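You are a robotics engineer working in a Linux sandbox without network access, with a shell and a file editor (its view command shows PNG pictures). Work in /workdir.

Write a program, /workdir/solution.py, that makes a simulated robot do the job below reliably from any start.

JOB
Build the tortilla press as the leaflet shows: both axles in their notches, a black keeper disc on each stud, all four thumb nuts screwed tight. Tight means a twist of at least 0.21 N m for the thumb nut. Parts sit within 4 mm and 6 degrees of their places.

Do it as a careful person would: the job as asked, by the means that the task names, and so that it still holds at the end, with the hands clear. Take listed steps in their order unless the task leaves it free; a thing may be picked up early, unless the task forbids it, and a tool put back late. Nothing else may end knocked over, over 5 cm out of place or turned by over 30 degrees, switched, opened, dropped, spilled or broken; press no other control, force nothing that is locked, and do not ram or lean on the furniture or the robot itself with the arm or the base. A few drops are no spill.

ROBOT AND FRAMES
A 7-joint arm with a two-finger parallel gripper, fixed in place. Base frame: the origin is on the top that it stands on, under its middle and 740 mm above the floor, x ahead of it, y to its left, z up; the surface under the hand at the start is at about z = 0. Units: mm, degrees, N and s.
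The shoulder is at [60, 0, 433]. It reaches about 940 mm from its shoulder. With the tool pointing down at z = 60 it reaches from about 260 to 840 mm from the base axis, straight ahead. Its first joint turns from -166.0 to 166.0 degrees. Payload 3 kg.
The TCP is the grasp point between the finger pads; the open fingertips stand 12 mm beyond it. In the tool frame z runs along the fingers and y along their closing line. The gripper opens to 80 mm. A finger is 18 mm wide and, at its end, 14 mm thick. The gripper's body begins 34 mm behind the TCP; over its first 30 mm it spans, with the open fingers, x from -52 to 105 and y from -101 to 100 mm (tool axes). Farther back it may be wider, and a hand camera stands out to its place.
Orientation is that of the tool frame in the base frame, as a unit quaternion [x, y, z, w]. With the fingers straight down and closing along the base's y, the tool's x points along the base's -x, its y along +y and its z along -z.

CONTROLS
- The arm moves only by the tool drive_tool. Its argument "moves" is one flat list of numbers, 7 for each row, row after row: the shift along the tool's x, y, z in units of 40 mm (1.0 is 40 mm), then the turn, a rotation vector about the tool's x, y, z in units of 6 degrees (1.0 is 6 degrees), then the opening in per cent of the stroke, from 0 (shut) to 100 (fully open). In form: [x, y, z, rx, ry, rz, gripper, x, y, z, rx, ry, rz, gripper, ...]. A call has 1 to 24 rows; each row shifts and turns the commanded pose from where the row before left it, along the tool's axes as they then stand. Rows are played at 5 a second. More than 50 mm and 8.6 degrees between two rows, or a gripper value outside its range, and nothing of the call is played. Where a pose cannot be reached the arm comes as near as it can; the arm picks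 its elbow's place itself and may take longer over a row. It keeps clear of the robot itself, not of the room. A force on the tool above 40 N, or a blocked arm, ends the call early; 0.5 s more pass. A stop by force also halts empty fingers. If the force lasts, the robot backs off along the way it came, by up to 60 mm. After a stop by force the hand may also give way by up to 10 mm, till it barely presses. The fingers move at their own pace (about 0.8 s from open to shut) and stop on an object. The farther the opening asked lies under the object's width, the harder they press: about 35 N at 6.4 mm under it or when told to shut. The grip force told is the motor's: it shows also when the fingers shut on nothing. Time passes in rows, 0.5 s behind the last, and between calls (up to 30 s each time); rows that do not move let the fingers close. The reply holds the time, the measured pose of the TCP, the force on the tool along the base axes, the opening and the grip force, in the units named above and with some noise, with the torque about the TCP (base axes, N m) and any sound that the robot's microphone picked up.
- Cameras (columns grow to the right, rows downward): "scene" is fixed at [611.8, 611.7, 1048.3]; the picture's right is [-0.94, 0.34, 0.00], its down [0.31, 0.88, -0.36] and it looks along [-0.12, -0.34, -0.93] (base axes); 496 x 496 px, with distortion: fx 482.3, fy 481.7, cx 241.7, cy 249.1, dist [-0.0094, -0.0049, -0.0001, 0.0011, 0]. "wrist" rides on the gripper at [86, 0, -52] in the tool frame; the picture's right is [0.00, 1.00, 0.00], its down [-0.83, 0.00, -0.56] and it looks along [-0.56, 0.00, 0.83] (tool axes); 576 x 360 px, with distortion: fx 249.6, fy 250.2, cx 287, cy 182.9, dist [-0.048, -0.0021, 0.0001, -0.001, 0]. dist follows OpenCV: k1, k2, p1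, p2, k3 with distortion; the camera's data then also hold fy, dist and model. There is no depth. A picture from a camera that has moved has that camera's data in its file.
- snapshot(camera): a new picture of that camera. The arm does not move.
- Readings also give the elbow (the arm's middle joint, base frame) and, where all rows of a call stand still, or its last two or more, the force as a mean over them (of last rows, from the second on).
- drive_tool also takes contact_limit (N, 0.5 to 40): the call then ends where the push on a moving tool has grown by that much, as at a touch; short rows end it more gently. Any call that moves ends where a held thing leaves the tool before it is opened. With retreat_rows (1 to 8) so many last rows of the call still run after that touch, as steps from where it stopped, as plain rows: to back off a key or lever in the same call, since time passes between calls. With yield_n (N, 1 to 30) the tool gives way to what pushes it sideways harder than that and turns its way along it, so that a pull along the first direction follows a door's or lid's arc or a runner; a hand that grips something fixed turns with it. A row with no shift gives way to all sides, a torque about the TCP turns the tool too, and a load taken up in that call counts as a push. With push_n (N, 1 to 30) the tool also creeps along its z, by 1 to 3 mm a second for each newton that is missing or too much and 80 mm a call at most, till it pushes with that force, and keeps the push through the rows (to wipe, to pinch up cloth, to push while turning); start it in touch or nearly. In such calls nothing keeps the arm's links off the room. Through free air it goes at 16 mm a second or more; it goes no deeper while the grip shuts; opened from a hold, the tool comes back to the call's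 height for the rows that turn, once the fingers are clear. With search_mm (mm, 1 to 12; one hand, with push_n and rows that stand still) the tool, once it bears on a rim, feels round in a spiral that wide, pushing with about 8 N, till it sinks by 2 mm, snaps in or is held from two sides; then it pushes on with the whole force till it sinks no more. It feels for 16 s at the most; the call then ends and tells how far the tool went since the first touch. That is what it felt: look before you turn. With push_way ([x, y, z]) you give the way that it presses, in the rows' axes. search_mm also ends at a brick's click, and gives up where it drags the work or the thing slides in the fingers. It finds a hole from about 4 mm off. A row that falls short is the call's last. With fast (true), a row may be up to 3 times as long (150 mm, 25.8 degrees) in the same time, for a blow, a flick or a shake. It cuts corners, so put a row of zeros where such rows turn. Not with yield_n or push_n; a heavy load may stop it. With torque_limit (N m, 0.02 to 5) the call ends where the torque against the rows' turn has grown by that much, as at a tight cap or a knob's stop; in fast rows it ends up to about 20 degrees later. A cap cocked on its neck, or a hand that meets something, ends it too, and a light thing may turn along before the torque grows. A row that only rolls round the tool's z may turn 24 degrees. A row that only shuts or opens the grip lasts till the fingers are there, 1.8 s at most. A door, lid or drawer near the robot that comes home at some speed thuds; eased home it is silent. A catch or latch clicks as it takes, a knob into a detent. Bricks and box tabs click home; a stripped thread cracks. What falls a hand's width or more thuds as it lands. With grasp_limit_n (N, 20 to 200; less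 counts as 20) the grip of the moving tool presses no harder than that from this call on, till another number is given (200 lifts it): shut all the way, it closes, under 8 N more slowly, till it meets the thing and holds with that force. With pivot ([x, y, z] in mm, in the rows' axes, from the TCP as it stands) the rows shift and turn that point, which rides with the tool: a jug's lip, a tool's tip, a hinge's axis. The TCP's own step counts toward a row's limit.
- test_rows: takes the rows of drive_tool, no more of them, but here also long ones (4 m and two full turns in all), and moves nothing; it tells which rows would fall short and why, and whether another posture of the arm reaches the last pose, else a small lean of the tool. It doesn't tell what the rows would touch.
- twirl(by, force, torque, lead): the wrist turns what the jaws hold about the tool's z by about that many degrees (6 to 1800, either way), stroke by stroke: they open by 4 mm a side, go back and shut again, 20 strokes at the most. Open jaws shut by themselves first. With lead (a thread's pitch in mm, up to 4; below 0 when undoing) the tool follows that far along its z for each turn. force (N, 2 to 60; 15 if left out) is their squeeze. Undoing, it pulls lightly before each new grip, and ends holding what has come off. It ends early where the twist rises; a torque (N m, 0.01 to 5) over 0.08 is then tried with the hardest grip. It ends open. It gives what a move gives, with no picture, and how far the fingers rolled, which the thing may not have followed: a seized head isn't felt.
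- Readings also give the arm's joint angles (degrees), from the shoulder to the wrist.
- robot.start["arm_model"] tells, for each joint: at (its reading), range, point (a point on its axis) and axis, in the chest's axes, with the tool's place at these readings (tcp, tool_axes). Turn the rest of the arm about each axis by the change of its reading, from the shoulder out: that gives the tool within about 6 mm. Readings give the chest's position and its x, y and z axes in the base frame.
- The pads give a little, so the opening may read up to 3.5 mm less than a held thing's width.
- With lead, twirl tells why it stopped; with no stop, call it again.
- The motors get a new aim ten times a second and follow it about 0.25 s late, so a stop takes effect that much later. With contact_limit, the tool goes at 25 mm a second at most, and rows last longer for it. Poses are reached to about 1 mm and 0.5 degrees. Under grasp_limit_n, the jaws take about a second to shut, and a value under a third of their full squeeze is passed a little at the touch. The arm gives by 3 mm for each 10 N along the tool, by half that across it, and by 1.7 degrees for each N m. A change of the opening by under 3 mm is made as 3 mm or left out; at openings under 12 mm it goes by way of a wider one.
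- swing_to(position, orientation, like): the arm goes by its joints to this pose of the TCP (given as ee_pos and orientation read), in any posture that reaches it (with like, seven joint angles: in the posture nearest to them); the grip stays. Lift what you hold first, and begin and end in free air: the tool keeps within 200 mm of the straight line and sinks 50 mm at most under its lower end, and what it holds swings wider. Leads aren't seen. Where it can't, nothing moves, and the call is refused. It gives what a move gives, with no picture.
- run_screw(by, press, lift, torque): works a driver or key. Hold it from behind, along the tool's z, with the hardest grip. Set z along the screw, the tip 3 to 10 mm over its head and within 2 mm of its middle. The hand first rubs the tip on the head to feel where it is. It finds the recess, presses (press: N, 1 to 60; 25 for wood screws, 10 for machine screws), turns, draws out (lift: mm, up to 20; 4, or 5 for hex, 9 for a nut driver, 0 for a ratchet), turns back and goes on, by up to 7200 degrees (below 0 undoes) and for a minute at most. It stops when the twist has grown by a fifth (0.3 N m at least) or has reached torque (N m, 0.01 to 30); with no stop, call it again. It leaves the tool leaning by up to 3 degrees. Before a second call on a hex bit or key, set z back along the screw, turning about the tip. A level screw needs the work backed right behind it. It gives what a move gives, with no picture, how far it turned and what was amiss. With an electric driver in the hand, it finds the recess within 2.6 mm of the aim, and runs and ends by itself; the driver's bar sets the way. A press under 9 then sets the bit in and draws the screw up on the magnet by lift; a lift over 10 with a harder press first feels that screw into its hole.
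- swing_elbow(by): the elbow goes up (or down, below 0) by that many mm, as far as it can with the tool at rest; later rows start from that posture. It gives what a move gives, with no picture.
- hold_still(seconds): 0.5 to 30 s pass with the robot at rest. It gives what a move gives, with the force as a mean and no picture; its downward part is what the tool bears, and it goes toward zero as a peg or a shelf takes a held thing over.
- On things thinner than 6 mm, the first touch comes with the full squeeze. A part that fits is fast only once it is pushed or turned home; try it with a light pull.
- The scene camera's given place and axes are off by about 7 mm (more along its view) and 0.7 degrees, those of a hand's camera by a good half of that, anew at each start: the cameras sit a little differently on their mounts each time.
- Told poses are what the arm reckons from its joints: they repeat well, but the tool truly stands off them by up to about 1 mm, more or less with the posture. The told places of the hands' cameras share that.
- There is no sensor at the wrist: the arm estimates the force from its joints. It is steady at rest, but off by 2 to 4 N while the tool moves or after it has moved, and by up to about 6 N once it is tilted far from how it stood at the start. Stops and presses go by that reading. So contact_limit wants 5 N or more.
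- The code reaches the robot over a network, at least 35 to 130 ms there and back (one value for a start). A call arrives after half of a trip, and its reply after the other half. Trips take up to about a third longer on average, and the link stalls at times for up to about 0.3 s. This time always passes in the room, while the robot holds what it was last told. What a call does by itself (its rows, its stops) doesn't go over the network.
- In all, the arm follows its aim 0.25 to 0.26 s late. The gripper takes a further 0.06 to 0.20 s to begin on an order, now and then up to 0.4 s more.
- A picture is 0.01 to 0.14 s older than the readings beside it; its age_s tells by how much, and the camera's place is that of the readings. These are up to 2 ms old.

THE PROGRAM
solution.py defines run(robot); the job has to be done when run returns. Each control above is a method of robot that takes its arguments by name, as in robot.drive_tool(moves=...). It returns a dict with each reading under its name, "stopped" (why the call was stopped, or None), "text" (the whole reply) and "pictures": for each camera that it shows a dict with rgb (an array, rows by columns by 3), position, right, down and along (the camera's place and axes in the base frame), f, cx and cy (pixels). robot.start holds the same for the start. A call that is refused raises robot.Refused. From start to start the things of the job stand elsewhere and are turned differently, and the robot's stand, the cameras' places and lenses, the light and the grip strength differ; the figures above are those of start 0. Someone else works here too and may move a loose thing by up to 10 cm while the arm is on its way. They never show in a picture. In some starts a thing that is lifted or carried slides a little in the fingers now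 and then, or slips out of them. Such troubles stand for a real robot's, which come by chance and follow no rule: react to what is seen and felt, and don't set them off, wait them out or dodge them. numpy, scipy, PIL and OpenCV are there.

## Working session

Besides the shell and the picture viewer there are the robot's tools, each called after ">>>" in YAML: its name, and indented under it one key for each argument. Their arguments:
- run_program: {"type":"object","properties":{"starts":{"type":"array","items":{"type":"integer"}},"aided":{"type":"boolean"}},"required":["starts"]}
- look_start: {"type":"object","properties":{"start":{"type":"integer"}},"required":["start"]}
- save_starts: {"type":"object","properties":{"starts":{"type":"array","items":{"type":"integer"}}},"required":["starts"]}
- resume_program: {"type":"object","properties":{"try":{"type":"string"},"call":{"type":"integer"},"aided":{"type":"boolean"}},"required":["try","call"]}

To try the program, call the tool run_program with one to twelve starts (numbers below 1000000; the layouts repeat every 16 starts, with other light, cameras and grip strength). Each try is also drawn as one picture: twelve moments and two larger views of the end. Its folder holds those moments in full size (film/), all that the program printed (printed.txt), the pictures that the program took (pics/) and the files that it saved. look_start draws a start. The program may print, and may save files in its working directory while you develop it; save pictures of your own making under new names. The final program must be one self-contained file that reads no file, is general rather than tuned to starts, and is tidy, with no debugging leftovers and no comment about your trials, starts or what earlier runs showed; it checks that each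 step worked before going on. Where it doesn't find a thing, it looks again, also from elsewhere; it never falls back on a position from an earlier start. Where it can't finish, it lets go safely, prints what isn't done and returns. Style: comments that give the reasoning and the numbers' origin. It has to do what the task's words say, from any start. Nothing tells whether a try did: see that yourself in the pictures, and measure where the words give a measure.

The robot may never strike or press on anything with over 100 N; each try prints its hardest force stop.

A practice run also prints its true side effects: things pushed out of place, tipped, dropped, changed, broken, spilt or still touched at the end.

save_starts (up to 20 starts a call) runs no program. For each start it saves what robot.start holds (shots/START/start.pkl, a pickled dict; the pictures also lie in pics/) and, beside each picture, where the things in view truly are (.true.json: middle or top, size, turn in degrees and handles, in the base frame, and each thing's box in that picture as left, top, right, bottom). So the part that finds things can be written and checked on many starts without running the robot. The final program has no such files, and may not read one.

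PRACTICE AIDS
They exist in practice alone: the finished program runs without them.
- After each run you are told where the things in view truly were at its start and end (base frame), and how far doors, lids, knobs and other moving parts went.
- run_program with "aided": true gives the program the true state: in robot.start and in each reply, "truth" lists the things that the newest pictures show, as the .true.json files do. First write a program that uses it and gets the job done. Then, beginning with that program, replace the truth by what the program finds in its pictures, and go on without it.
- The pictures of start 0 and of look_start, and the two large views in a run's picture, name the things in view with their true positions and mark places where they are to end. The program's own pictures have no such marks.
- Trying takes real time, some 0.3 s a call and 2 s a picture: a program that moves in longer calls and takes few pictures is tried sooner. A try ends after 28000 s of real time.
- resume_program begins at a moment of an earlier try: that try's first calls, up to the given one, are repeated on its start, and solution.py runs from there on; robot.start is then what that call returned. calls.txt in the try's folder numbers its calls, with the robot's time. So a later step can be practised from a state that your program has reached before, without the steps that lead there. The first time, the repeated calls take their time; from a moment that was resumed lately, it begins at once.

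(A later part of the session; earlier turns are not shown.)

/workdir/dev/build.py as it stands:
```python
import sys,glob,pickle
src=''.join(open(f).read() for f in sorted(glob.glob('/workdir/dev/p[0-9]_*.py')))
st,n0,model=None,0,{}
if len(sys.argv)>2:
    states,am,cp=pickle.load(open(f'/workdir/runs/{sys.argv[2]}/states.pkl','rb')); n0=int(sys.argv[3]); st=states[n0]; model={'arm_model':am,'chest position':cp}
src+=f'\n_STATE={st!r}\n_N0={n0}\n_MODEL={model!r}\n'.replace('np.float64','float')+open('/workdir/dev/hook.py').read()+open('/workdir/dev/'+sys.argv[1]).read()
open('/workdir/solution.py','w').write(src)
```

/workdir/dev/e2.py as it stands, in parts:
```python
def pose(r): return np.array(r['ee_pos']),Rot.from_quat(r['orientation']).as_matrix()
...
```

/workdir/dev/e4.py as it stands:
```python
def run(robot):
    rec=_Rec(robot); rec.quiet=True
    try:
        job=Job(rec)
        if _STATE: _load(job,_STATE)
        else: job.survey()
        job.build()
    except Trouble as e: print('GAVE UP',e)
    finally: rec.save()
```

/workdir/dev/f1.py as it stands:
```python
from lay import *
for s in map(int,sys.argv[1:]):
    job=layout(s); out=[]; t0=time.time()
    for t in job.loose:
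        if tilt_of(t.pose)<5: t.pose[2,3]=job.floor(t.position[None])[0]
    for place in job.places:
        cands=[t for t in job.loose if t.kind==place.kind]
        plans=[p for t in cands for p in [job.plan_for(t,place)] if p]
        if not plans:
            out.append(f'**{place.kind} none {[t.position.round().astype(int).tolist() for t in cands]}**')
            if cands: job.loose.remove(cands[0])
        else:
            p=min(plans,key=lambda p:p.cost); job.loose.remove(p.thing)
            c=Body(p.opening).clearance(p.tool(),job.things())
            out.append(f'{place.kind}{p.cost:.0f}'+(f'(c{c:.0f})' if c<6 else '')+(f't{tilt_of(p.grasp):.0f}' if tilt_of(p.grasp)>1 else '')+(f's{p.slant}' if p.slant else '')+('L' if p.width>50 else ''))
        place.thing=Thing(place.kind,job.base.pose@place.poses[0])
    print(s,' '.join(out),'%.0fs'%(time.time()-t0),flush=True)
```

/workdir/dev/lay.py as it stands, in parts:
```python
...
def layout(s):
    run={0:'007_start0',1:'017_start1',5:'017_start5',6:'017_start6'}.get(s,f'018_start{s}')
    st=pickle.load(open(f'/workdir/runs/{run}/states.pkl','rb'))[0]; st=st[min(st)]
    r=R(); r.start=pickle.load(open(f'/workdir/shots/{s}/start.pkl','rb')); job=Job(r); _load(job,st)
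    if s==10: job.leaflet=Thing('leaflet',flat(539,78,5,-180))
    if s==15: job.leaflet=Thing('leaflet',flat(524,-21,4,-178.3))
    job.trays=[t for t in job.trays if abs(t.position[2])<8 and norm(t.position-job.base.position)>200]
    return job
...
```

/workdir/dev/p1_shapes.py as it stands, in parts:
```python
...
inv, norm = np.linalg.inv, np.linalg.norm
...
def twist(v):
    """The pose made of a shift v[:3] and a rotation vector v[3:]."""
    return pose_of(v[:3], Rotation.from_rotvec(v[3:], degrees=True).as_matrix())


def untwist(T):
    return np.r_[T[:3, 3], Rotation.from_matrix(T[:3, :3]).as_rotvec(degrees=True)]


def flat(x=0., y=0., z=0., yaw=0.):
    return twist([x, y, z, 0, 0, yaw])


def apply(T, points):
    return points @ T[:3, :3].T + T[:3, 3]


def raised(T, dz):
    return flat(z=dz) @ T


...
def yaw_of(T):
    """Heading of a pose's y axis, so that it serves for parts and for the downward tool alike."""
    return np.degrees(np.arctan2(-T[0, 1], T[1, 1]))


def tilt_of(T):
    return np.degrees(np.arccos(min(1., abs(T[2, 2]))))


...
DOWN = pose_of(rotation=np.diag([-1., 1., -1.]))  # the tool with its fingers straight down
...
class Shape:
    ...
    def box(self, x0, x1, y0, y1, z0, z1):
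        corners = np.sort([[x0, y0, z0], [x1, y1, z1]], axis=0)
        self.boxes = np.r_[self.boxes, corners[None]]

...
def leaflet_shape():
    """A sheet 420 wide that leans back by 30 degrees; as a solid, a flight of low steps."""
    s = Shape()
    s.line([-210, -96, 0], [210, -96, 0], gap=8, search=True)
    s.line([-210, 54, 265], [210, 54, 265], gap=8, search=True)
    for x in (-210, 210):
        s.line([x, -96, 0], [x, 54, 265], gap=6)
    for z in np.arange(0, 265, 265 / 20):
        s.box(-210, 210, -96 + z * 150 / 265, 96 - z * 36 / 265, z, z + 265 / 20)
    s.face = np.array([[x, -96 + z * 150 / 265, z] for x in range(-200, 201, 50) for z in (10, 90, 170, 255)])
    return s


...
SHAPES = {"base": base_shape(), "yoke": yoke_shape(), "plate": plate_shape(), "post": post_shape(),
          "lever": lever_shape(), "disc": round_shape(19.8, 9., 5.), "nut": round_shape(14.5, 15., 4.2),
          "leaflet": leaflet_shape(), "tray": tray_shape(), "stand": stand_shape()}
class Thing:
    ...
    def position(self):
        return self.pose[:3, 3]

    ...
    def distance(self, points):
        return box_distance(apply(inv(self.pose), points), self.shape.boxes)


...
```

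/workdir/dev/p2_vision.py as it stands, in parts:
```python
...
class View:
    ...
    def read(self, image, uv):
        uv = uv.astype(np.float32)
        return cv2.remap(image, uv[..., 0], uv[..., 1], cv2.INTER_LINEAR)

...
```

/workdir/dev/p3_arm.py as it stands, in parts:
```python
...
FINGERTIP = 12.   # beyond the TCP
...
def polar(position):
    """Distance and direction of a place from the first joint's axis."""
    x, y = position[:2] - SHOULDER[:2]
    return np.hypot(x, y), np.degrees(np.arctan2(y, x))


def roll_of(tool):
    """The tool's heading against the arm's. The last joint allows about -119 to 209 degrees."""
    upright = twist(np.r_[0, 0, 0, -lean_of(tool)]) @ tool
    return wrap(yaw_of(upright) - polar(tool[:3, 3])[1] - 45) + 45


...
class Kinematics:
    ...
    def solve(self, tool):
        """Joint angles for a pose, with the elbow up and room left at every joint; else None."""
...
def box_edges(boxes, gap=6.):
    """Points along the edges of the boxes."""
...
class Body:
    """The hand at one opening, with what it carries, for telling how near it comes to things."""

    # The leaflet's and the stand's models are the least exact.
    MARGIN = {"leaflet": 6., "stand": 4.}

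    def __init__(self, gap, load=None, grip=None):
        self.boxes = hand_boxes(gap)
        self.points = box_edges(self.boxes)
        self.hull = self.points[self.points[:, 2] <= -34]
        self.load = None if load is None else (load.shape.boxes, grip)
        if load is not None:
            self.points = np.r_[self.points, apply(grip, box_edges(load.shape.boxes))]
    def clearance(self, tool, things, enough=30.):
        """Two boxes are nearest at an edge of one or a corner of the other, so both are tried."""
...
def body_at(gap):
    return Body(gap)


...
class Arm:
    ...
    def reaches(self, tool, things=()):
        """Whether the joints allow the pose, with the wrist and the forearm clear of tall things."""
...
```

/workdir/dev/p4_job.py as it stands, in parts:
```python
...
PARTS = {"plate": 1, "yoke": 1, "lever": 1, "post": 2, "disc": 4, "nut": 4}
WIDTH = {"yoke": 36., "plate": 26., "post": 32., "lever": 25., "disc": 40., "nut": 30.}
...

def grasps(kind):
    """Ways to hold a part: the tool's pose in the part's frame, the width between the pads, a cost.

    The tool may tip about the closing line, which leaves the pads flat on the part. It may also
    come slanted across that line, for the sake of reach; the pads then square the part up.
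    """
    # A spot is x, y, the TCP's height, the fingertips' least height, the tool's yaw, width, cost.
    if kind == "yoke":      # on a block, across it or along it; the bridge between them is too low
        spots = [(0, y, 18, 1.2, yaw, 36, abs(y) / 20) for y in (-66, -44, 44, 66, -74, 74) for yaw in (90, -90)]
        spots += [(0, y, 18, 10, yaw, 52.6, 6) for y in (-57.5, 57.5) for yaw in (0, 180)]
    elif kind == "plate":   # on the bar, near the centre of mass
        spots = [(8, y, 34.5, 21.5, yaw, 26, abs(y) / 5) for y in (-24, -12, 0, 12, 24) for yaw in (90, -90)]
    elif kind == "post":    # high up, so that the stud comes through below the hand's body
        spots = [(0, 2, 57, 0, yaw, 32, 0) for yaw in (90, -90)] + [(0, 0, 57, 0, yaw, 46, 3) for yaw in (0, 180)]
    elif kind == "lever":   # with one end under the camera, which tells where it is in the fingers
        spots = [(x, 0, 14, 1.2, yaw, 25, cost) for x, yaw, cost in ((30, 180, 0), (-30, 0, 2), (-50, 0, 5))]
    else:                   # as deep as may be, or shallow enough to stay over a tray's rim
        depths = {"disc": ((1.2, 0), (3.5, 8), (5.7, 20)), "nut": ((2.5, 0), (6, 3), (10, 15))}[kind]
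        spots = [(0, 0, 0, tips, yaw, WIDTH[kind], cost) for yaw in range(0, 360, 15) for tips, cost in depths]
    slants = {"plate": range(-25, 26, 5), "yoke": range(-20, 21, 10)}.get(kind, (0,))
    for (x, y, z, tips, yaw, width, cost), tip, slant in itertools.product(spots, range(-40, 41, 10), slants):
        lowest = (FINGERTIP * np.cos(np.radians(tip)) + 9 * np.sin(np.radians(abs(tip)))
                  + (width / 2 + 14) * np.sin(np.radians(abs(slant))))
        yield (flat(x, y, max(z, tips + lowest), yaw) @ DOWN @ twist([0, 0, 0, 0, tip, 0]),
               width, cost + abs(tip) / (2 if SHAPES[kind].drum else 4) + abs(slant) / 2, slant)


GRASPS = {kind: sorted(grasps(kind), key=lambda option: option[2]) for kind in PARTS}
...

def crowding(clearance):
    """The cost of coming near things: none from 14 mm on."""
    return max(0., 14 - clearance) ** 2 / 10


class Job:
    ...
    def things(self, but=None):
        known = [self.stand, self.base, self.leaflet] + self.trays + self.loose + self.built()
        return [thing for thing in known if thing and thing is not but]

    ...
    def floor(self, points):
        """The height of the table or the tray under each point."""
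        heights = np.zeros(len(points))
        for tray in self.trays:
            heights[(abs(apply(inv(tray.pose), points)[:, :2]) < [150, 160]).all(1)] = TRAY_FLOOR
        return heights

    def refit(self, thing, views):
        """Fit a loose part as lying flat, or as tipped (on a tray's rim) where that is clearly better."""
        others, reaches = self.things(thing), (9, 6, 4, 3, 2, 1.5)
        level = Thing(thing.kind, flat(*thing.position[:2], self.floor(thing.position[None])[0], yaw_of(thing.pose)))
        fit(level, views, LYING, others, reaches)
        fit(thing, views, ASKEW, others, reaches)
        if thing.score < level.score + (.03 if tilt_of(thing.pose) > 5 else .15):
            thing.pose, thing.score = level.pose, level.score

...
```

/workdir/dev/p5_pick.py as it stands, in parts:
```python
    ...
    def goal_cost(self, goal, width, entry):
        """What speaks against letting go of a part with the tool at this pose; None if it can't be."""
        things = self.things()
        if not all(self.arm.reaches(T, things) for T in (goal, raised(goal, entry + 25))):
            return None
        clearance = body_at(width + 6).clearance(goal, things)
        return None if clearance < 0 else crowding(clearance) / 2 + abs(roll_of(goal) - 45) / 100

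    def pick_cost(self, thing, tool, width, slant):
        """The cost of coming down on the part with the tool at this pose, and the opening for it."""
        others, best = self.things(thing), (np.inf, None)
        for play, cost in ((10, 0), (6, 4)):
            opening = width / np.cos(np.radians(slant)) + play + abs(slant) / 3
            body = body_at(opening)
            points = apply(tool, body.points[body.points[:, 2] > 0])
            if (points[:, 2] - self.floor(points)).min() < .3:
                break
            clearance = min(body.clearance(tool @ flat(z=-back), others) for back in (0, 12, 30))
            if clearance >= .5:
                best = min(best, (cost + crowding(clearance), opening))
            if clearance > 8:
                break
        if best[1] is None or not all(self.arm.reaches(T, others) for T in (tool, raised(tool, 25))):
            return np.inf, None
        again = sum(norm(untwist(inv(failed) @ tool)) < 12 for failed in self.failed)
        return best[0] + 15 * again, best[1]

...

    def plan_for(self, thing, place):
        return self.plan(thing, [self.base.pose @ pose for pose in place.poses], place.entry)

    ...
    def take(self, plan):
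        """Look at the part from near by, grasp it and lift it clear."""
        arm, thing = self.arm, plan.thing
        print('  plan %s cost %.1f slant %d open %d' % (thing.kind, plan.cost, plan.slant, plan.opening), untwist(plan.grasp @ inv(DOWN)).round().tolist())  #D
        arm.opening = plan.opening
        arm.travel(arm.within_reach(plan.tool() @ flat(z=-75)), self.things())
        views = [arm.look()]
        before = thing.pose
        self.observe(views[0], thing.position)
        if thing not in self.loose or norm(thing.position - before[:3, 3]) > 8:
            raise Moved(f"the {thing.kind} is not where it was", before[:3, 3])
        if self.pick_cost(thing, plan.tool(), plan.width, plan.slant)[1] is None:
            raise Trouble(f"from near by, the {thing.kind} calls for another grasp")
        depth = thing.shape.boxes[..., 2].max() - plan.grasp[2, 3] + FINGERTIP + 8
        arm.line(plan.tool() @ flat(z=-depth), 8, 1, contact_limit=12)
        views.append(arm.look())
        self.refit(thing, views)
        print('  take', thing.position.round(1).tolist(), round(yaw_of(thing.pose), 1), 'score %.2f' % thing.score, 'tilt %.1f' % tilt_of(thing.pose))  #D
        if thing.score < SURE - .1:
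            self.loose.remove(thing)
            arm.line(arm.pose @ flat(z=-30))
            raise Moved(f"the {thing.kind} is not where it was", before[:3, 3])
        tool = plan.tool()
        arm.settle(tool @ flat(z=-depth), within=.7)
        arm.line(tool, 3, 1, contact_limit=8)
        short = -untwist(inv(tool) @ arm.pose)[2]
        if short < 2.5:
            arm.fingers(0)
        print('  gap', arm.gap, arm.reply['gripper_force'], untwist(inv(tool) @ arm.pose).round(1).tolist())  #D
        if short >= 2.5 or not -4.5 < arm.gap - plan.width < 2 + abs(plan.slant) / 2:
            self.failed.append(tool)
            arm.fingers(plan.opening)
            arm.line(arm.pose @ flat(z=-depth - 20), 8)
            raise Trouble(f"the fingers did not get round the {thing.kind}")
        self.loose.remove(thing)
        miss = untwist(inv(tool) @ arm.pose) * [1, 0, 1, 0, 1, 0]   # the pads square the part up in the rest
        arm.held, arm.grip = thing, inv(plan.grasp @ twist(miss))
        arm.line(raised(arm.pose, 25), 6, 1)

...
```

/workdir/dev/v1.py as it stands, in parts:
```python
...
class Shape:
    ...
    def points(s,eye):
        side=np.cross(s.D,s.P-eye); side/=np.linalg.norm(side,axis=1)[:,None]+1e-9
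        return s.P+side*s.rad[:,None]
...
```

```bash
cd /workdir/dev; cat > f2.py <<'E'
from lay import *
def why(s,kind,xy,n=40,built=0):
    job=layout(s); th=min((t for t in job.loose if t.kind==kind),key=lambda t:norm(t.position[:2]-xy))
    print(s,kind,th.position,round(yaw_of(th.pose)),round(tilt_of(th.pose)),polar(th.position))
    for grasp,width,cost,slant in GRASPS[kind][:n]:
        tool=th.pose@grasp; b=body_at(width+6)
        cl=sorted((round(min(b.clearance(tool@flat(z=-k),[o]) for k in (0,12,30))),o.kind) for o in job.things(th))[:2]
        print('  ',untwist(grasp@inv(DOWN)).round().astype(int).tolist(),cl,'roll',round(roll_of(tool)),job.arm.kinematics.solve(tool) is not None,job.arm.reaches(tool,job.things(th)),job.arm.reaches(raised(tool,25),job.things(th)))
if __name__=='__main__':
    why(4,'post',(276,105),24); why(10,'post',(281,162),24); why(15,'lever',(119,280),8)
E
python f2.py
```

```text
4 post [275.6 104.5  -0.4] -44 0 (np.float64(239.60568161379643), np.float64(25.858886817261762))
   [0, 2, 57, 0, 0, 90] [(-22, 'leaflet'), (23, 'stand')] roll 20 True True False
   [0, 2, 57, 0, 0, -90] [(-22, 'leaflet'), (23, 'stand')] roll 200 False False False
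   [0, 2, 57, 8, -8, 90] [(-24, 'leaflet'), (6, 'stand')] roll 20 False False False
   [0, 2, 57, -8, 8, 90] [(-16, 'leaflet'), (20, 'post')] roll 20 True True True
   [0, 2, 57, -8, -8, -90] [(-16, 'leaflet'), (20, 'post')] roll 200 False False False
   [0, 2, 57, 8, 8, -90] [(-24, 'leaflet'), (6, 'stand')] roll 200 False False False
   [0, 0, 57, 0, 0, 0] [(-10, 'leaflet'), (12, 'stand')] roll -69 True True False
   [0, 0, 57, 0, 0, 180] [(-14, 'leaflet'), (12, 'stand')] roll 111 True True False
   [0, 2, 57, 16, -16, 89] [(-23, 'leaflet'), (-17, 'stand')] roll 20 False False False
   [0, 2, 57, -16, 16, 89] [(-15, 'leaflet'), (14, 'post')] roll 20 True False True
   [0, 2, 57, -16, -16, -89] [(-15, 'leaflet'), (14, 'post')] roll 200 True False True
   [0, 2, 57, 16, 16, -89] [(-23, 'leaflet'), (-17, 'stand')] roll 200 False False False
   [0, 0, 57, 0, -10, 0] [(-9, 'stand'), (-1, 'leaflet')] roll -69 False False False
   [0, 0, 57, 0, 10, 0] [(-17, 'leaflet'), (26, 'stand')] roll -69 True True True
   [0, 0, 57, 16, 0, 179] [(-18, 'leaflet'), (26, 'stand')] roll 111 True True True
   [0, 0, 57, -16, 0, 179] [(-12, 'leaflet'), (-9, 'stand')] roll 111 False False False
   [0, 2, 57, 24, -24, 88] [(-46, 'stand'), (-16, 'leaflet')] roll 20 False False False
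   [0, 2, 57, -24, 24, 88] [(-14, 'leaflet'), (9, 'post')] roll 20 True True True
   [0, 2, 57, -24, -24, -88] [(-14, 'leaflet'), (9, 'post')] roll 200 True True True
   [0, 2, 57, 24, 24, -88] [(-46, 'stand'), (-16, 'leaflet')] roll 200 False False False
   [0, 0, 57, 0, -20, 0] [(-14, 'stand'), (5, 'leaflet')] roll -69 False False False
   [0, 0, 57, 0, 20, 0] [(-27, 'leaflet'), (30, 'base')] roll -69 True True True
   [0, 0, 57, 31, 0, 177] [(-27, 'leaflet'), (30, 'base')] roll 111 True True True
   [0, 0, 57, -31, 0, 177] [(-14, 'leaflet'), (-14, 'stand')] roll 111 True True True
10 post [281.1 162.   -0.4] 87 0 (np.float64(274.0420611403184), np.float64(36.22659090853415))
   [0, 2, 57, 0, 0, 90] [(-4, 'leaflet'), (30, 'base')] roll 140 True True True
   [0, 2, 57, 0, 0, -90] [(-4, 'leaflet'), (8, 'stand')] roll -40 True True True
   [0, 2, 57, 8, -8, 90] [(-23, 'leaflet'), (30, 'base')] roll 140 False False False
   [0, 2, 57, -8, 8, 90] [(14, 'leaflet'), (25, 'stand')] roll 140 False False False
   [0, 2, 57, -8, -8, -90] [(-2, 'stand'), (11, 'leaflet')] roll -40 False False False
   [0, 2, 57, 8, 8, -90] [(-23, 'leaflet'), (27, 'stand')] roll -40 False False False
   [0, 0, 57, 0, 0, 0] [(-1, 'leaflet'), (13, 'stand')] roll 51 True True True
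   [0, 0, 57, 0, 0, 180] [(-1, 'leaflet'), (13, 'stand')] roll -129 False False False
   [0, 2, 57, 16, -16, 89] [(-21, 'leaflet'), (30, 'base')] roll 140 True True True
   [0, 2, 57, -16, 16, 89] [(11, 'stand'), (22, 'leaflet')] roll 140 False False False
   [0, 2, 57, -16, -16, -89] [(-11, 'stand'), (20, 'leaflet')] roll -40 False False False
   [0, 2, 57, 16, 16, -89] [(-21, 'leaflet'), (30, 'base')] roll -40 True True True
   [0, 0, 57, 0, -10, 0] [(-11, 'leaflet'), (13, 'stand')] roll 51 False False True
   [0, 0, 57, 0, 10, 0] [(0, 'leaflet'), (13, 'stand')] roll 51 True True False
   [0, 0, 57, 16, 0, 179] [(0, 'leaflet'), (13, 'stand')] roll -129 True True False
   [0, 0, 57, -16, 0, 179] [(-11, 'leaflet'), (13, 'stand')] roll -129 False False False
   [0, 2, 57, 24, -24, 88] [(-21, 'leaflet'), (30, 'base')] roll 140 True True True
   [0, 2, 57, -24, 24, 88] [(-13, 'stand'), (26, 'leaflet')] roll 140 False False False
   [0, 2, 57, -24, -24, -88] [(-18, 'stand'), (29, 'leaflet')] roll -40 False False False
   [0, 2, 57, 24, 24, -88] [(-21, 'leaflet'), (30, 'base')] roll -40 True True True
   [0, 0, 57, 0, -20, 0] [(-25, 'leaflet'), (11, 'stand')] roll 51 False False False
   [0, 0, 57, 0, 20, 0] [(2, 'leaflet'), (14, 'stand')] roll 51 True True True
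   [0, 0, 57, 31, 0, 177] [(2, 'leaflet'), (14, 'stand')] roll -129 False False False
   [0, 0, 57, -31, 0, 177] [(-25, 'leaflet'), (11, 'stand')] roll -129 False False False
15 lever [119.2 280.2   2.6] -89 6 (np.float64(286.34050615257155), np.float64(78.07096294113889))
   [30, 0, 14, 0, 0, 180] [(-20, 'stand'), (12, 'nut')] roll 14 True True True
   [-30, 0, 14, 0, 0, 0] [(13, 'nut'), (14, 'tray')] roll 192 True True True
   [30, 0, 15, 16, 0, 179] [(-20, 'stand'), (13, 'nut')] roll 14 False False False
   [30, 0, 15, -16, 0, 179] [(-20, 'stand'), (11, 'nut')] roll 15 True True True
   [-30, 0, 15, 0, -10, 0] [(14, 'tray'), (15, 'nut')] roll 192 False False False
   [-30, 0, 15, 0, 10, 0] [(12, 'nut'), (14, 'tray')] roll 191 False False True
   [30, 0, 16, 31, 0, 177] [(-20, 'stand'), (15, 'nut')] roll 14 False False False
   [30, 0, 16, -31, 0, 177] [(-9, 'stand'), (10, 'nut')] roll 15 True True True
```

```bash
cd /workdir/dev; python - <<'E'
s=open('p1_shapes.py').read()
s=s.replace("s.box(-210, 210, -96 + z * 150 / 265, 96 - z * 36 / 265, z, z + 265 / 20)","s.box(-210, 210, -93 + z * 150 / 265, 96 - z * 36 / 265, z, z + 265 / 20)")
open('p1_shapes.py','w').write(s)
s=open('p3_arm.py').read()
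s=s.replace('MARGIN = {"leaflet": 6., "stand": 4.}','MARGIN = {"leaflet": 3., "stand": 4.}')
open('p3_arm.py','w').write(s)
s=open('p4_job.py').read()
a=s.index('def grasps(kind):'); b=s.index('def crowding(')
s=s[:a]+'''class Grasp:
    """A way to hold a part. `pose` is the tool's in the part's frame once the pads lie flat on it.

    The tool may tip about the closing line, which keeps them flat. For reach or room it may also
    come slanted across that line or swivelled round its own z: the pads then square the part up.
    """

    def __init__(self, spot, tip, slant, swivel, tip_cost):
        x, y, z, tips, yaw, self.width, cost = spot
        lowest = (FINGERTIP * np.cos(np.radians(tip)) + 9 * np.sin(np.radians(abs(tip)))
                  + (self.width / 2 + 14) * np.sin(np.radians(abs(slant))))
        self.pose = flat(x, y, max(z, tips + lowest), yaw) @ DOWN @ twist([0, 0, 0, 0, tip, 0])
        self.coming = self.pose @ twist([0, 0, 0, slant, 0, swivel])
        askew = np.radians(np.hypot(slant, swivel))
        self.span = (self.width + 19 * np.sin(askew)) / np.cos(askew)   # between pads some 19 mm across
        self.cost = cost + abs(tip) * tip_cost + abs(slant) / 2 + abs(swivel) / 2


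def grasps(kind):
    """All grasps of a part, the best first."""
    # A spot is x, y, the TCP's height, the fingertips' least height, the tool's yaw, width, cost.
    slants = swivels = (0,)
    if kind == "yoke":      # on a block, across it or along it; the bridge between them is too low
        spots = [(0, y, 18, 1.2, yaw, 36, abs(y) / 20) for y in (-66, -44, 44, 66, -74, 74) for yaw in (90, -90)]
        spots += [(0, y, 18, 10, yaw, 52.6, 6) for y in (-57.5, 57.5) for yaw in (0, 180)]
        slants = range(-20, 21, 10)
    elif kind == "plate":   # on the bar, near the centre of mass
        spots = [(8, y, 34.5, 21.5, yaw, 26, abs(y) / 5) for y in (-24, -12, 0, 12, 24) for yaw in (90, -90)]
        slants = range(-25, 26, 5)
    elif kind == "post":    # high up, so that the stud comes through below the hand's body
        spots = [(0, 2, 57, 0, yaw, 32, 0) for yaw in (90, -90)] + [(0, 0, 57, 0, yaw, 46, 3) for yaw in (0, 180)]
        slants, swivels = (-10, 0, 10), range(-30, 31, 10)
    elif kind == "lever":   # with one end under the camera, which tells where it is in the fingers
        spots = [(x, 0, 14, 1.2, yaw, 25, cost) for x, yaw, cost in ((30, 180, 0), (-30, 0, 2), (-50, 0, 5))]
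    else:                   # as deep as may be, or shallow enough to stay over a tray's rim
        depths = {"disc": ((1.2, 0), (3.5, 8), (5.7, 20)), "nut": ((2.5, 0), (6, 3), (10, 15))}[kind]
        spots = [(0, 0, 0, tips, yaw, WIDTH[kind], cost) for yaw in range(0, 360, 15) for tips, cost in depths]
    found = [Grasp(*way, .5 if SHAPES[kind].drum else .25)
             for way in itertools.product(spots, range(-40, 41, 10), slants, swivels)
             if way[0][5] < 40 or abs(way[3]) < 15]   # swivelled further, a pad would miss a post's narrow side
    return sorted(found, key=lambda grasp: grasp.cost)


GRASPS = {kind: grasps(kind) for kind in PARTS}


class Plan:
    def __init__(self, cost, thing, grasp, opening, target):
        self.cost, self.thing, self.grasp, self.opening, self.target = cost, thing, grasp, opening, target

    def tool(self):
        return self.thing.pose @ self.grasp.coming


'''+s[b:]
s=s.replace('''        if thing.score < level.score + (.03 if tilt_of(thing.pose) > 5 else .15):
''','''        foot = apply(thing.pose, box_edges(thing.shape.boxes))
        propped = tilt_of(thing.pose) > 5 and min(other.distance(foot).min() for other in others) < 2
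        if thing.score < level.score + (.03 if propped else .25):
''')
open('p4_job.py','w').write(s)
s=open('p5_pick.py').read()
a=s.index('    def pick_cost('); b=s.index('    def plan_for(')
s=s[:a]+'''    def pick_cost(self, thing, grasp):
        """The cost of coming down on the part for this grasp, and the opening to come with (or None)."""
        tool, others, best = thing.pose @ grasp.coming, self.things(thing), (np.inf, None)
        for play, cost in ((10, 0), (6, 4)):
            body = body_at(round(grasp.span + play))
            tips = apply(tool, body.points[body.points[:, 2] > 0])
            if (tips[:, 2] - self.floor(tips)).min() < .3:
                break
            clearance = body.clearance(tool, others)
            if clearance >= .5:
                clearance = min(clearance, *(body.clearance(tool @ flat(z=-back), others) for back in (12, 30)))
            if clearance >= .5 and cost + crowding(clearance) < best[0]:
                best = cost + crowding(clearance), round(grasp.span + play)
            if not -2 < clearance < 8:   # a narrower opening would make no difference
                break
        if best[1] is None or not all(self.arm.reaches(T, others) for T in (tool, raised(tool, 25))):
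            return np.inf, None
        return best[0] + 15 * sum(norm(untwist(inv(failed) @ tool)) < 12 for failed in self.failed), best[1]

    def plan(self, thing, targets, entry):
        """The best way to take the thing to one of the target poses, or None."""
        best, goals = None, {}
        for grasp in GRASPS[thing.kind]:
            if best and grasp.cost > best.cost:
                break
            cost, opening = self.pick_cost(thing, grasp)
            cost += grasp.cost
            if opening is None or (best and cost > best.cost):
                continue
            for target in targets:
                key = ((target @ grasp.pose).round(1) + 0.).tobytes()
                if key not in goals:
                    goals[key] = self.goal_cost(target @ grasp.pose, grasp.width, entry)
                if goals[key] is not None and (best is None or cost + goals[key] < best.cost):
                    best = Plan(cost + goals[key], thing, grasp, opening, target)
        return best

'''+s[b:]
s=s.replace('''        arm, thing = self.arm, plan.thing
        print('  plan %s cost %.1f slant %d open %d' % (thing.kind, plan.cost, plan.slant, plan.opening), untwist(plan.grasp @ inv(DOWN)).round().tolist())  #D
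''','''        arm, thing, grasp = self.arm, plan.thing, plan.grasp
        print('  plan %s cost %.1f open %d' % (thing.kind, plan.cost, plan.opening), untwist(grasp.pose @ inv(DOWN)).round().tolist(), untwist(inv(grasp.pose) @ grasp.coming)[3:].round().tolist())  #D
''')
s=s.replace("self.pick_cost(thing, plan.tool(), plan.width, plan.slant)[1]","self.pick_cost(thing, grasp)[1]")
s=s.replace("plan.grasp[2, 3] + FINGERTIP + 8","grasp.pose[2, 3] + FINGERTIP + 8")
s=s.replace("not -4.5 < arm.gap - plan.width < 2 + abs(plan.slant) / 2","not grasp.width - 4.5 < arm.gap < grasp.span + 2")
s=s.replace("inv(plan.grasp @ twist(miss))","inv(grasp.pose @ twist(miss))")
s=s.replace("body_at(width + 6)","body_at(round(width + 6))")
open('p5_pick.py','w').write(s)
s=open('f1.py').read()
s=s.replace("if tilt_of(t.pose)<5: t.pose[2,3]=job.floor(t.position[None])[0]","if tilt_of(t.pose)<5 or t.kind=='lever': t.pose=flat(*t.position[:2],job.floor(t.position[None])[0],yaw_of(t.pose))")
s=s.replace("(f't{tilt_of(p.grasp):.0f}' if tilt_of(p.grasp)>1 else '')+(f's{p.slant}' if p.slant else '')+('L' if p.width>50 else '')","''.join(f'{n}{v:.0f}' for n,v in zip('tsw',(tilt_of(p.grasp.pose),*untwist(inv(p.grasp.pose)@p.grasp.coming)[[3,5]])) if abs(v)>1)+('L' if p.grasp.width>45 else '')")
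open('f1.py','w').write(s)
E
(python f1.py 0 1 2 3 4 5 6 7 > /tmp/o1 &  python f1.py 8 9 10 11 12 13 14 15 > /tmp/o2; wait); cat /tmp/o1 /tmp/o2; python build.py e4.py
```

```text
0 yoke8L plate8t10s10 post3 post5t10 lever7 disc4 disc4 disc2 disc12(c4) nut6 nut6 nut6 nut6 11s
1 yoke8L plate10t20 post3 post4 lever1 disc4 disc4 disc2 disc7t10 nut6 nut6 nut10 nut10 10s
2 yoke8L plate21t10s25 post3 post4 lever7 disc4 disc4 disc3 disc3 nut6 nut6 nut6 nut10 12s
3 yoke8L plate18t20s25 post6t10 post3 lever7 disc4 disc4 disc2 disc22(c2) nut6 nut6 nut6 nut18(c3) 17s
4 yoke8L plate8t10s10 post3 **post none [[276, 105, 0]]** lever7 disc4 disc4 disc2 disc14(c6)t10 nut6 nut6 nut8 nut51(c2)t40 15s
5 yoke8L plate21t10s25 post3 post7t10 lever7 disc4 disc4 disc3 disc8t10 nut6 nut6 nut6 nut7 12s
6 yoke8L plate13t10s20 post3 post7t10 lever7 disc4 disc4 disc2 disc3 nut6 nut6 nut6 nut27t40 13s
7 yoke8L plate8t20 post7L post8w10 lever2 disc4 disc4 disc2 disc7 nut6 nut6 nut6 nut8 9s
8 yoke11s-10L plate11s15 post4 post8t10 lever6 disc5 disc5 disc3 disc3 nut6 nut6 nut6 nut8 10s
9 yoke13t20L plate13s20 post3 post4 lever7 disc4 disc4 disc2 disc20(c1) nut6 nut6 nut8 nut12 15s
10 yoke10t10L plate11t20s-5 post3 post19(c4)w10 lever1 disc4 disc4 disc8 disc12t20 nut6 nut6 nut11t10 nut11t10 17s
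11 yoke14t10s10L plate18t20s25 post7L post9s-10 lever2 disc4 disc4 disc2 disc46(c2)t20 nut6 nut8 nut16t20 nut25(c2)t10 25s
12 yoke10t10L plate11t20 post3 post29(c1)L lever7 disc4 disc4 disc8t10 disc15(c6)t10 nut6 nut6 nut6 nut8 11s
13 yoke8L plate5t10s5 post3 post7t20 lever7 disc4 disc4 disc3 disc7t10 nut6 nut6 nut8 nut14(c5) 12s
14 yoke7L plate18t20s-25 post4 post10t20 lever8t30 disc5 disc5 disc3 disc8t10 nut6 nut6 nut6 nut6 15s
15 yoke8L plate6t20 post4 post12L lever7 disc4 disc4 disc2 disc4 nut6 nut6 nut7 nut14(c5) 9s
```

```bash
cd /workdir/dev; cat >> hook.py <<'E'
import builtins as _bi
_DBG=open('debug.txt','w',buffering=1) if '_STATE' in globals() else None
def print(*a,**k):
    if _DBG is None: return _bi.print(*a,**k)
    _bi.print(*a,**k,file=_DBG)
    if a and str(a[0]) in ('   ','GAVE UP'): _bi.print(*a,**k)
E
python build.py e4.py
```

```text
(no output)
```

>>> run_program:
  starts: [0,1,2,5]

```text
start 0: the program ran to its end; ended at 99 s after 41 calls; force stops 0; side effects: none; picture: runs/019_start0/film.png
truly, at the start (base frame, mm): press base middle [525.0, 264.0, 59.0], turned -178.0 degrees; hinge yoke middle [825.0, 145.0, 17.0], turned -89.0 degrees; top plate middle [822.0, 305.0, 26.0], turned -179.0 degrees; lever post middle [314.0, 144.0, 36.0], turned -180.0 degrees; lever post middle [312.0, 275.0, 36.0], turned -66.0 degrees; press lever middle [120.0, 278.0, 15.0], turned -90.0 degrees; keeper disc middle [589.0, 125.0, 5.0], turned -22.0 degrees; keeper disc middle [236.0, 254.0, 9.0], turned 7.0 degrees; keeper disc middle [539.0, 431.0, 5.0], turned -152.0 degrees; keeper disc middle [250.0, 318.0, 9.0], turned 180.0 degrees; thumb nut middle [277.0, 397.0, 12.0], turned 47.0 degrees; thumb nut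 middle [195.0, 344.0, 12.0], turned 160.0 degrees; thumb nut middle [182.0, 462.0, 8.0], turned -38.0 degrees; thumb nut middle [180.0, 281.0, 12.0], turned 180.0 degrees; small parts tray middle [220.0, 276.0, 5.0], turned -180.0 degrees
truly, at the end (base frame, mm): press base middle [525.0, 264.0, 59.0], turned -178.0 degrees; hinge yoke middle [825.0, 145.0, 17.0], turned -89.0 degrees; top plate middle [822.0, 305.0, 26.0], turned -179.0 degrees; lever post middle [314.0, 144.0, 36.0], turned -180.0 degrees; lever post middle [312.0, 275.0, 36.0], turned -66.0 degrees; press lever middle [120.0, 278.0, 15.0], turned -90.0 degrees; keeper disc middle [589.0, 125.0, 5.0], turned -22.0 degrees; keeper disc middle [236.0, 254.0, 9.0], turned 7.0 degrees; keeper disc middle [539.0, 431.0, 5.0], turned -152.0 degrees; keeper disc middle [250.0, 318.0, 9.0], turned 180.0 degrees; thumb nut middle [277.0, 397.0, 12.0], turned 47.0 degrees; thumb nut middle [195.0, 344.0, 12.0], turned 160.0 degrees; thumb nut middle [182.0, 462.0, 8.0], turned -38.0 degrees; thumb nut middle [180.0, 281.0, 12.0], turned 180.0 degrees; large parts tray middle [823.0, 260.0, 5.0], turned -179.0 degrees
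GAVE UP the leaflet was not found, so the arm can't be kept clear of it

start 1: the program ran to its end; ended at 1605 s after 432 calls; force stops 0; side effects: none; picture: runs/019_start1/film.png
truly, at the start (base frame, mm): press base middle [521.0, 381.0, 59.0], turned 179.0 degrees; hinge yoke middle [840.0, 261.0, 17.0], turned -90.0 degrees; top plate middle [786.0, 412.0, 26.0], turned 99.0 degrees; lever post middle [481.0, 241.0, 32.0], turned -99.0 degrees; lever post middle [295.0, 281.0, 36.0], turned 45.0 degrees; press lever middle [120.0, 378.0, 15.0], turned -90.0 degrees; keeper disc middle [442.0, 527.0, 5.0], turned -130.0 degrees; keeper disc middle [250.0, 346.0, 9.0], turned -180.0 degrees; keeper disc middle [23.0, 449.0, 5.0], turned -150.0 degrees; keeper disc middle [263.0, 414.0, 9.0], turned 57.0 degrees; thumb nut middle [595.0, 524.0, 8.0], turned -53.0 degrees; thumb nut middle [514.0, 543.0, 8.0], turned -78.0 degrees; thumb nut middle [288.0, 552.0, 8.0], turned -77.0 degrees; thumb nut middle [180.0, 381.0, 12.0], turned -180.0 degrees; small parts tray middle [220.0, 376.0, 5.0], turned -180.0 degrees
truly, at the end (base frame, mm): press base middle [516.0, 379.0, 59.0], turned 180.0 degrees; hinge yoke middle [619.0, 378.0, 49.0], turned 180.0 degrees; top plate middle [533.0, 379.0, 58.0], turned 179.0 degrees; lever post middle [412.0, 343.0, 64.0], turned 180.0 degrees; lever post middle [412.0, 417.0, 64.0], turned -1.0 degrees; press lever middle [508.0, 381.0, 91.0], turned -180.0 degrees; keeper disc middle [413.0, 336.0, 100.0], turned 65.0 degrees; keeper disc middle [412.0, 423.0, 100.0], turned -90.0 degrees; keeper disc middle [621.0, 444.0, 66.0], turned -73.0 degrees; keeper disc middle [620.0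, 312.0, 66.0], turned 116.0 degrees; thumb nut middle [413.0, 424.0, 112.0], turned 147.0 degrees; thumb nut middle [620.0, 312.0, 78.0], turned 98.0 degrees; thumb nut middle [412.0, 336.0, 112.0], turned -95.0 degrees; thumb nut middle [621.0, 444.0, 78.0], turned -127.0 degrees; small parts tray middle [220.0, 376.0, 5.0], turned 180.0 degrees; tortilla press leaflet middle [559.0, 57.0, 133.0], turned 172.0 degrees

start 2: the program ran to its end; ended at 1465 s after 491 calls; force stops 0; side effects: none; picture: runs/019_start2/film.png
truly, at the start (base frame, mm): press base middle [529.0, 271.0, 59.0], turned -177.0 degrees; hinge yoke middle [854.0, 155.0, 17.0], turned -93.0 degrees; top plate middle [863.0, 315.0, 26.0], turned 177.0 degrees; lever post middle [510.0, 123.0, 32.0], turned 90.0 degrees; lever post middle [4.0, 354.0, 32.0], turned -166.0 degrees; press lever middle [120.0, 278.0, 15.0], turned -90.0 degrees; keeper disc middle [339.0, 293.0, 9.0], turned 63.0 degrees; keeper disc middle [250.0, 246.0, 9.0], turned 180.0 degrees; keeper disc middle [340.0, 364.0, 9.0], turned -53.0 degrees; keeper disc middle [250.0, 318.0, 9.0], turned 180.0 degrees; thumb nut middle [338.0, 463.0, 8.0], turned -31.0 degrees; thumb nut middle [454.0, 425.0, 8.0], turned 53.0 degrees; thumb nut middle [377.0, 98.0, 8.0], turned -168.0 degrees; thumb nut middle [180.0, 281.0, 12.0], turned 180.0 degrees; tortilla press leaflet middle [493.0, -49.0, 133.0], turned 175.0 degrees; small parts tray middle [220.0, 276.0, 5.0], turned -180.0 degrees
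truly, at the end (base frame, mm): press base middle [529.0, 270.0, 59.0], turned -178.0 degrees; hinge yoke middle [633.0, 275.0, 49.0], turned 3.0 degrees; top plate middle [546.0, 272.0, 58.0], turned -177.0 degrees; lever post middle [427.0, 229.0, 64.0], turned -178.0 degrees; lever post middle [424.0, 302.0, 64.0], turned 2.0 degrees; press lever middle [521.0, 270.0, 91.0], turned -178.0 degrees; keeper disc middle [427.0, 221.0, 100.0], turned 156.0 degrees; keeper disc middle [636.0, 208.0, 66.0], turned -148.0 degrees; keeper disc middle [424.0, 309.0, 100.0], turned 40.0 degrees; keeper disc middle [631.0, 339.0, 66.0], turned -118.0 degrees; thumb nut middle [423.0, 310.0, 112.0], turned -67.0 degrees; thumb nut middle [635.0, 208.0, 78.0], turned 151.0 degrees; thumb nut middle [427.0, 222.0, 112.0], turned -28.0 degrees; thumb nut middle [630.0, 340.0, 78.0], turned 25.0 degrees; tortilla press leaflet middle [493.0, -49.0, 133.0], turned 175.0 degrees; small parts tray middle [220.0, 276.0, 5.0], turned 180.0 degrees

start 5: the program ran to its end; ended at 1531 s after 527 calls; force stops 3, the hardest at 43 N; side effects: none; picture: runs/019_start5/film.png
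truly, at the start (base frame, mm): press base middle [524.0, 278.0, 59.0], turned 179.0 degrees; hinge yoke middle [837.0, 153.0, 17.0], turned -89.0 degrees; top plate middle [859.0, 318.0, 26.0], turned -128.0 degrees; lever post middle [313.0, 195.0, 36.0], turned 60.0 degrees; lever post middle [220.0, 171.0, 36.0], turned -90.0 degrees; press lever middle [120.0, 278.0, 15.0], turned -90.0 degrees; keeper disc middle [511.0, 119.0, 5.0], turned -71.0 degrees; keeper disc middle [250.0, 246.0, 9.0], turned -180.0 degrees; keeper disc middle [498.0, 433.0, 5.0], turned -50.0 degrees; keeper disc middle [250.0, 318.0, 9.0], turned -180.0 degrees; thumb nut middle [627.0, 425.0, 8.0], turned 179.0 degrees; thumb nut middle [413.0, 443.0, 8.0], turned -38.0 degrees; thumb nut middle [323.0, 270.0, 12.0], turned -166.0 degrees; thumb nut middle [180.0, 281.0, 12.0], turned -180.0 degrees; tortilla press leaflet middle [540.0, -46.0, 133.0], turned -177.0 degrees
truly, at the end (base frame, mm): press base middle [523.0, 277.0, 59.0], turned 179.0 degrees; hinge yoke middle [626.0, 276.0, 49.0], turned -1.0 degrees; top plate middle [540.0, 276.0, 58.0], turned 179.0 degrees; lever post middle [420.0, 317.0, 64.0], turned -1.0 degrees; lever post middle [419.0, 242.0, 64.0], turned 178.0 degrees; press lever middle [515.0, 278.0, 91.0], turned 178.0 degrees; keeper disc middle [418.0, 234.0, 100.0], turned 78.0 degrees; keeper disc middle [626.0, 209.0, 66.0], turned -151.0 degrees; keeper disc middle [420.0, 322.0, 100.0], turned 99.0 degrees; keeper disc middle [629.0, 341.0, 66.0], turned -121.0 degrees; thumb nut middle [418.0, 235.0, 112.0], turned 6.0 degrees; thumb nut middle [420.0, 323.0, 112.0], turned 160.0 degrees; thumb nut middle [626.0, 209.0, 78.0], turned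 -117.0 degrees; thumb nut middle [628.0, 341.0, 78.0], turned 17.0 degrees; small parts tray middle [220.0, 276.0, 5.0], turned -180.0 degrees; tortilla press leaflet middle [540.0, -46.0, 133.0], turned -177.0 degrees
    from near by, the plate calls for another grasp
    the plate is held so that it can't be put in place
    the plate is not where it was
    the fingers did not get round the nut
    the nut is not where it was
```

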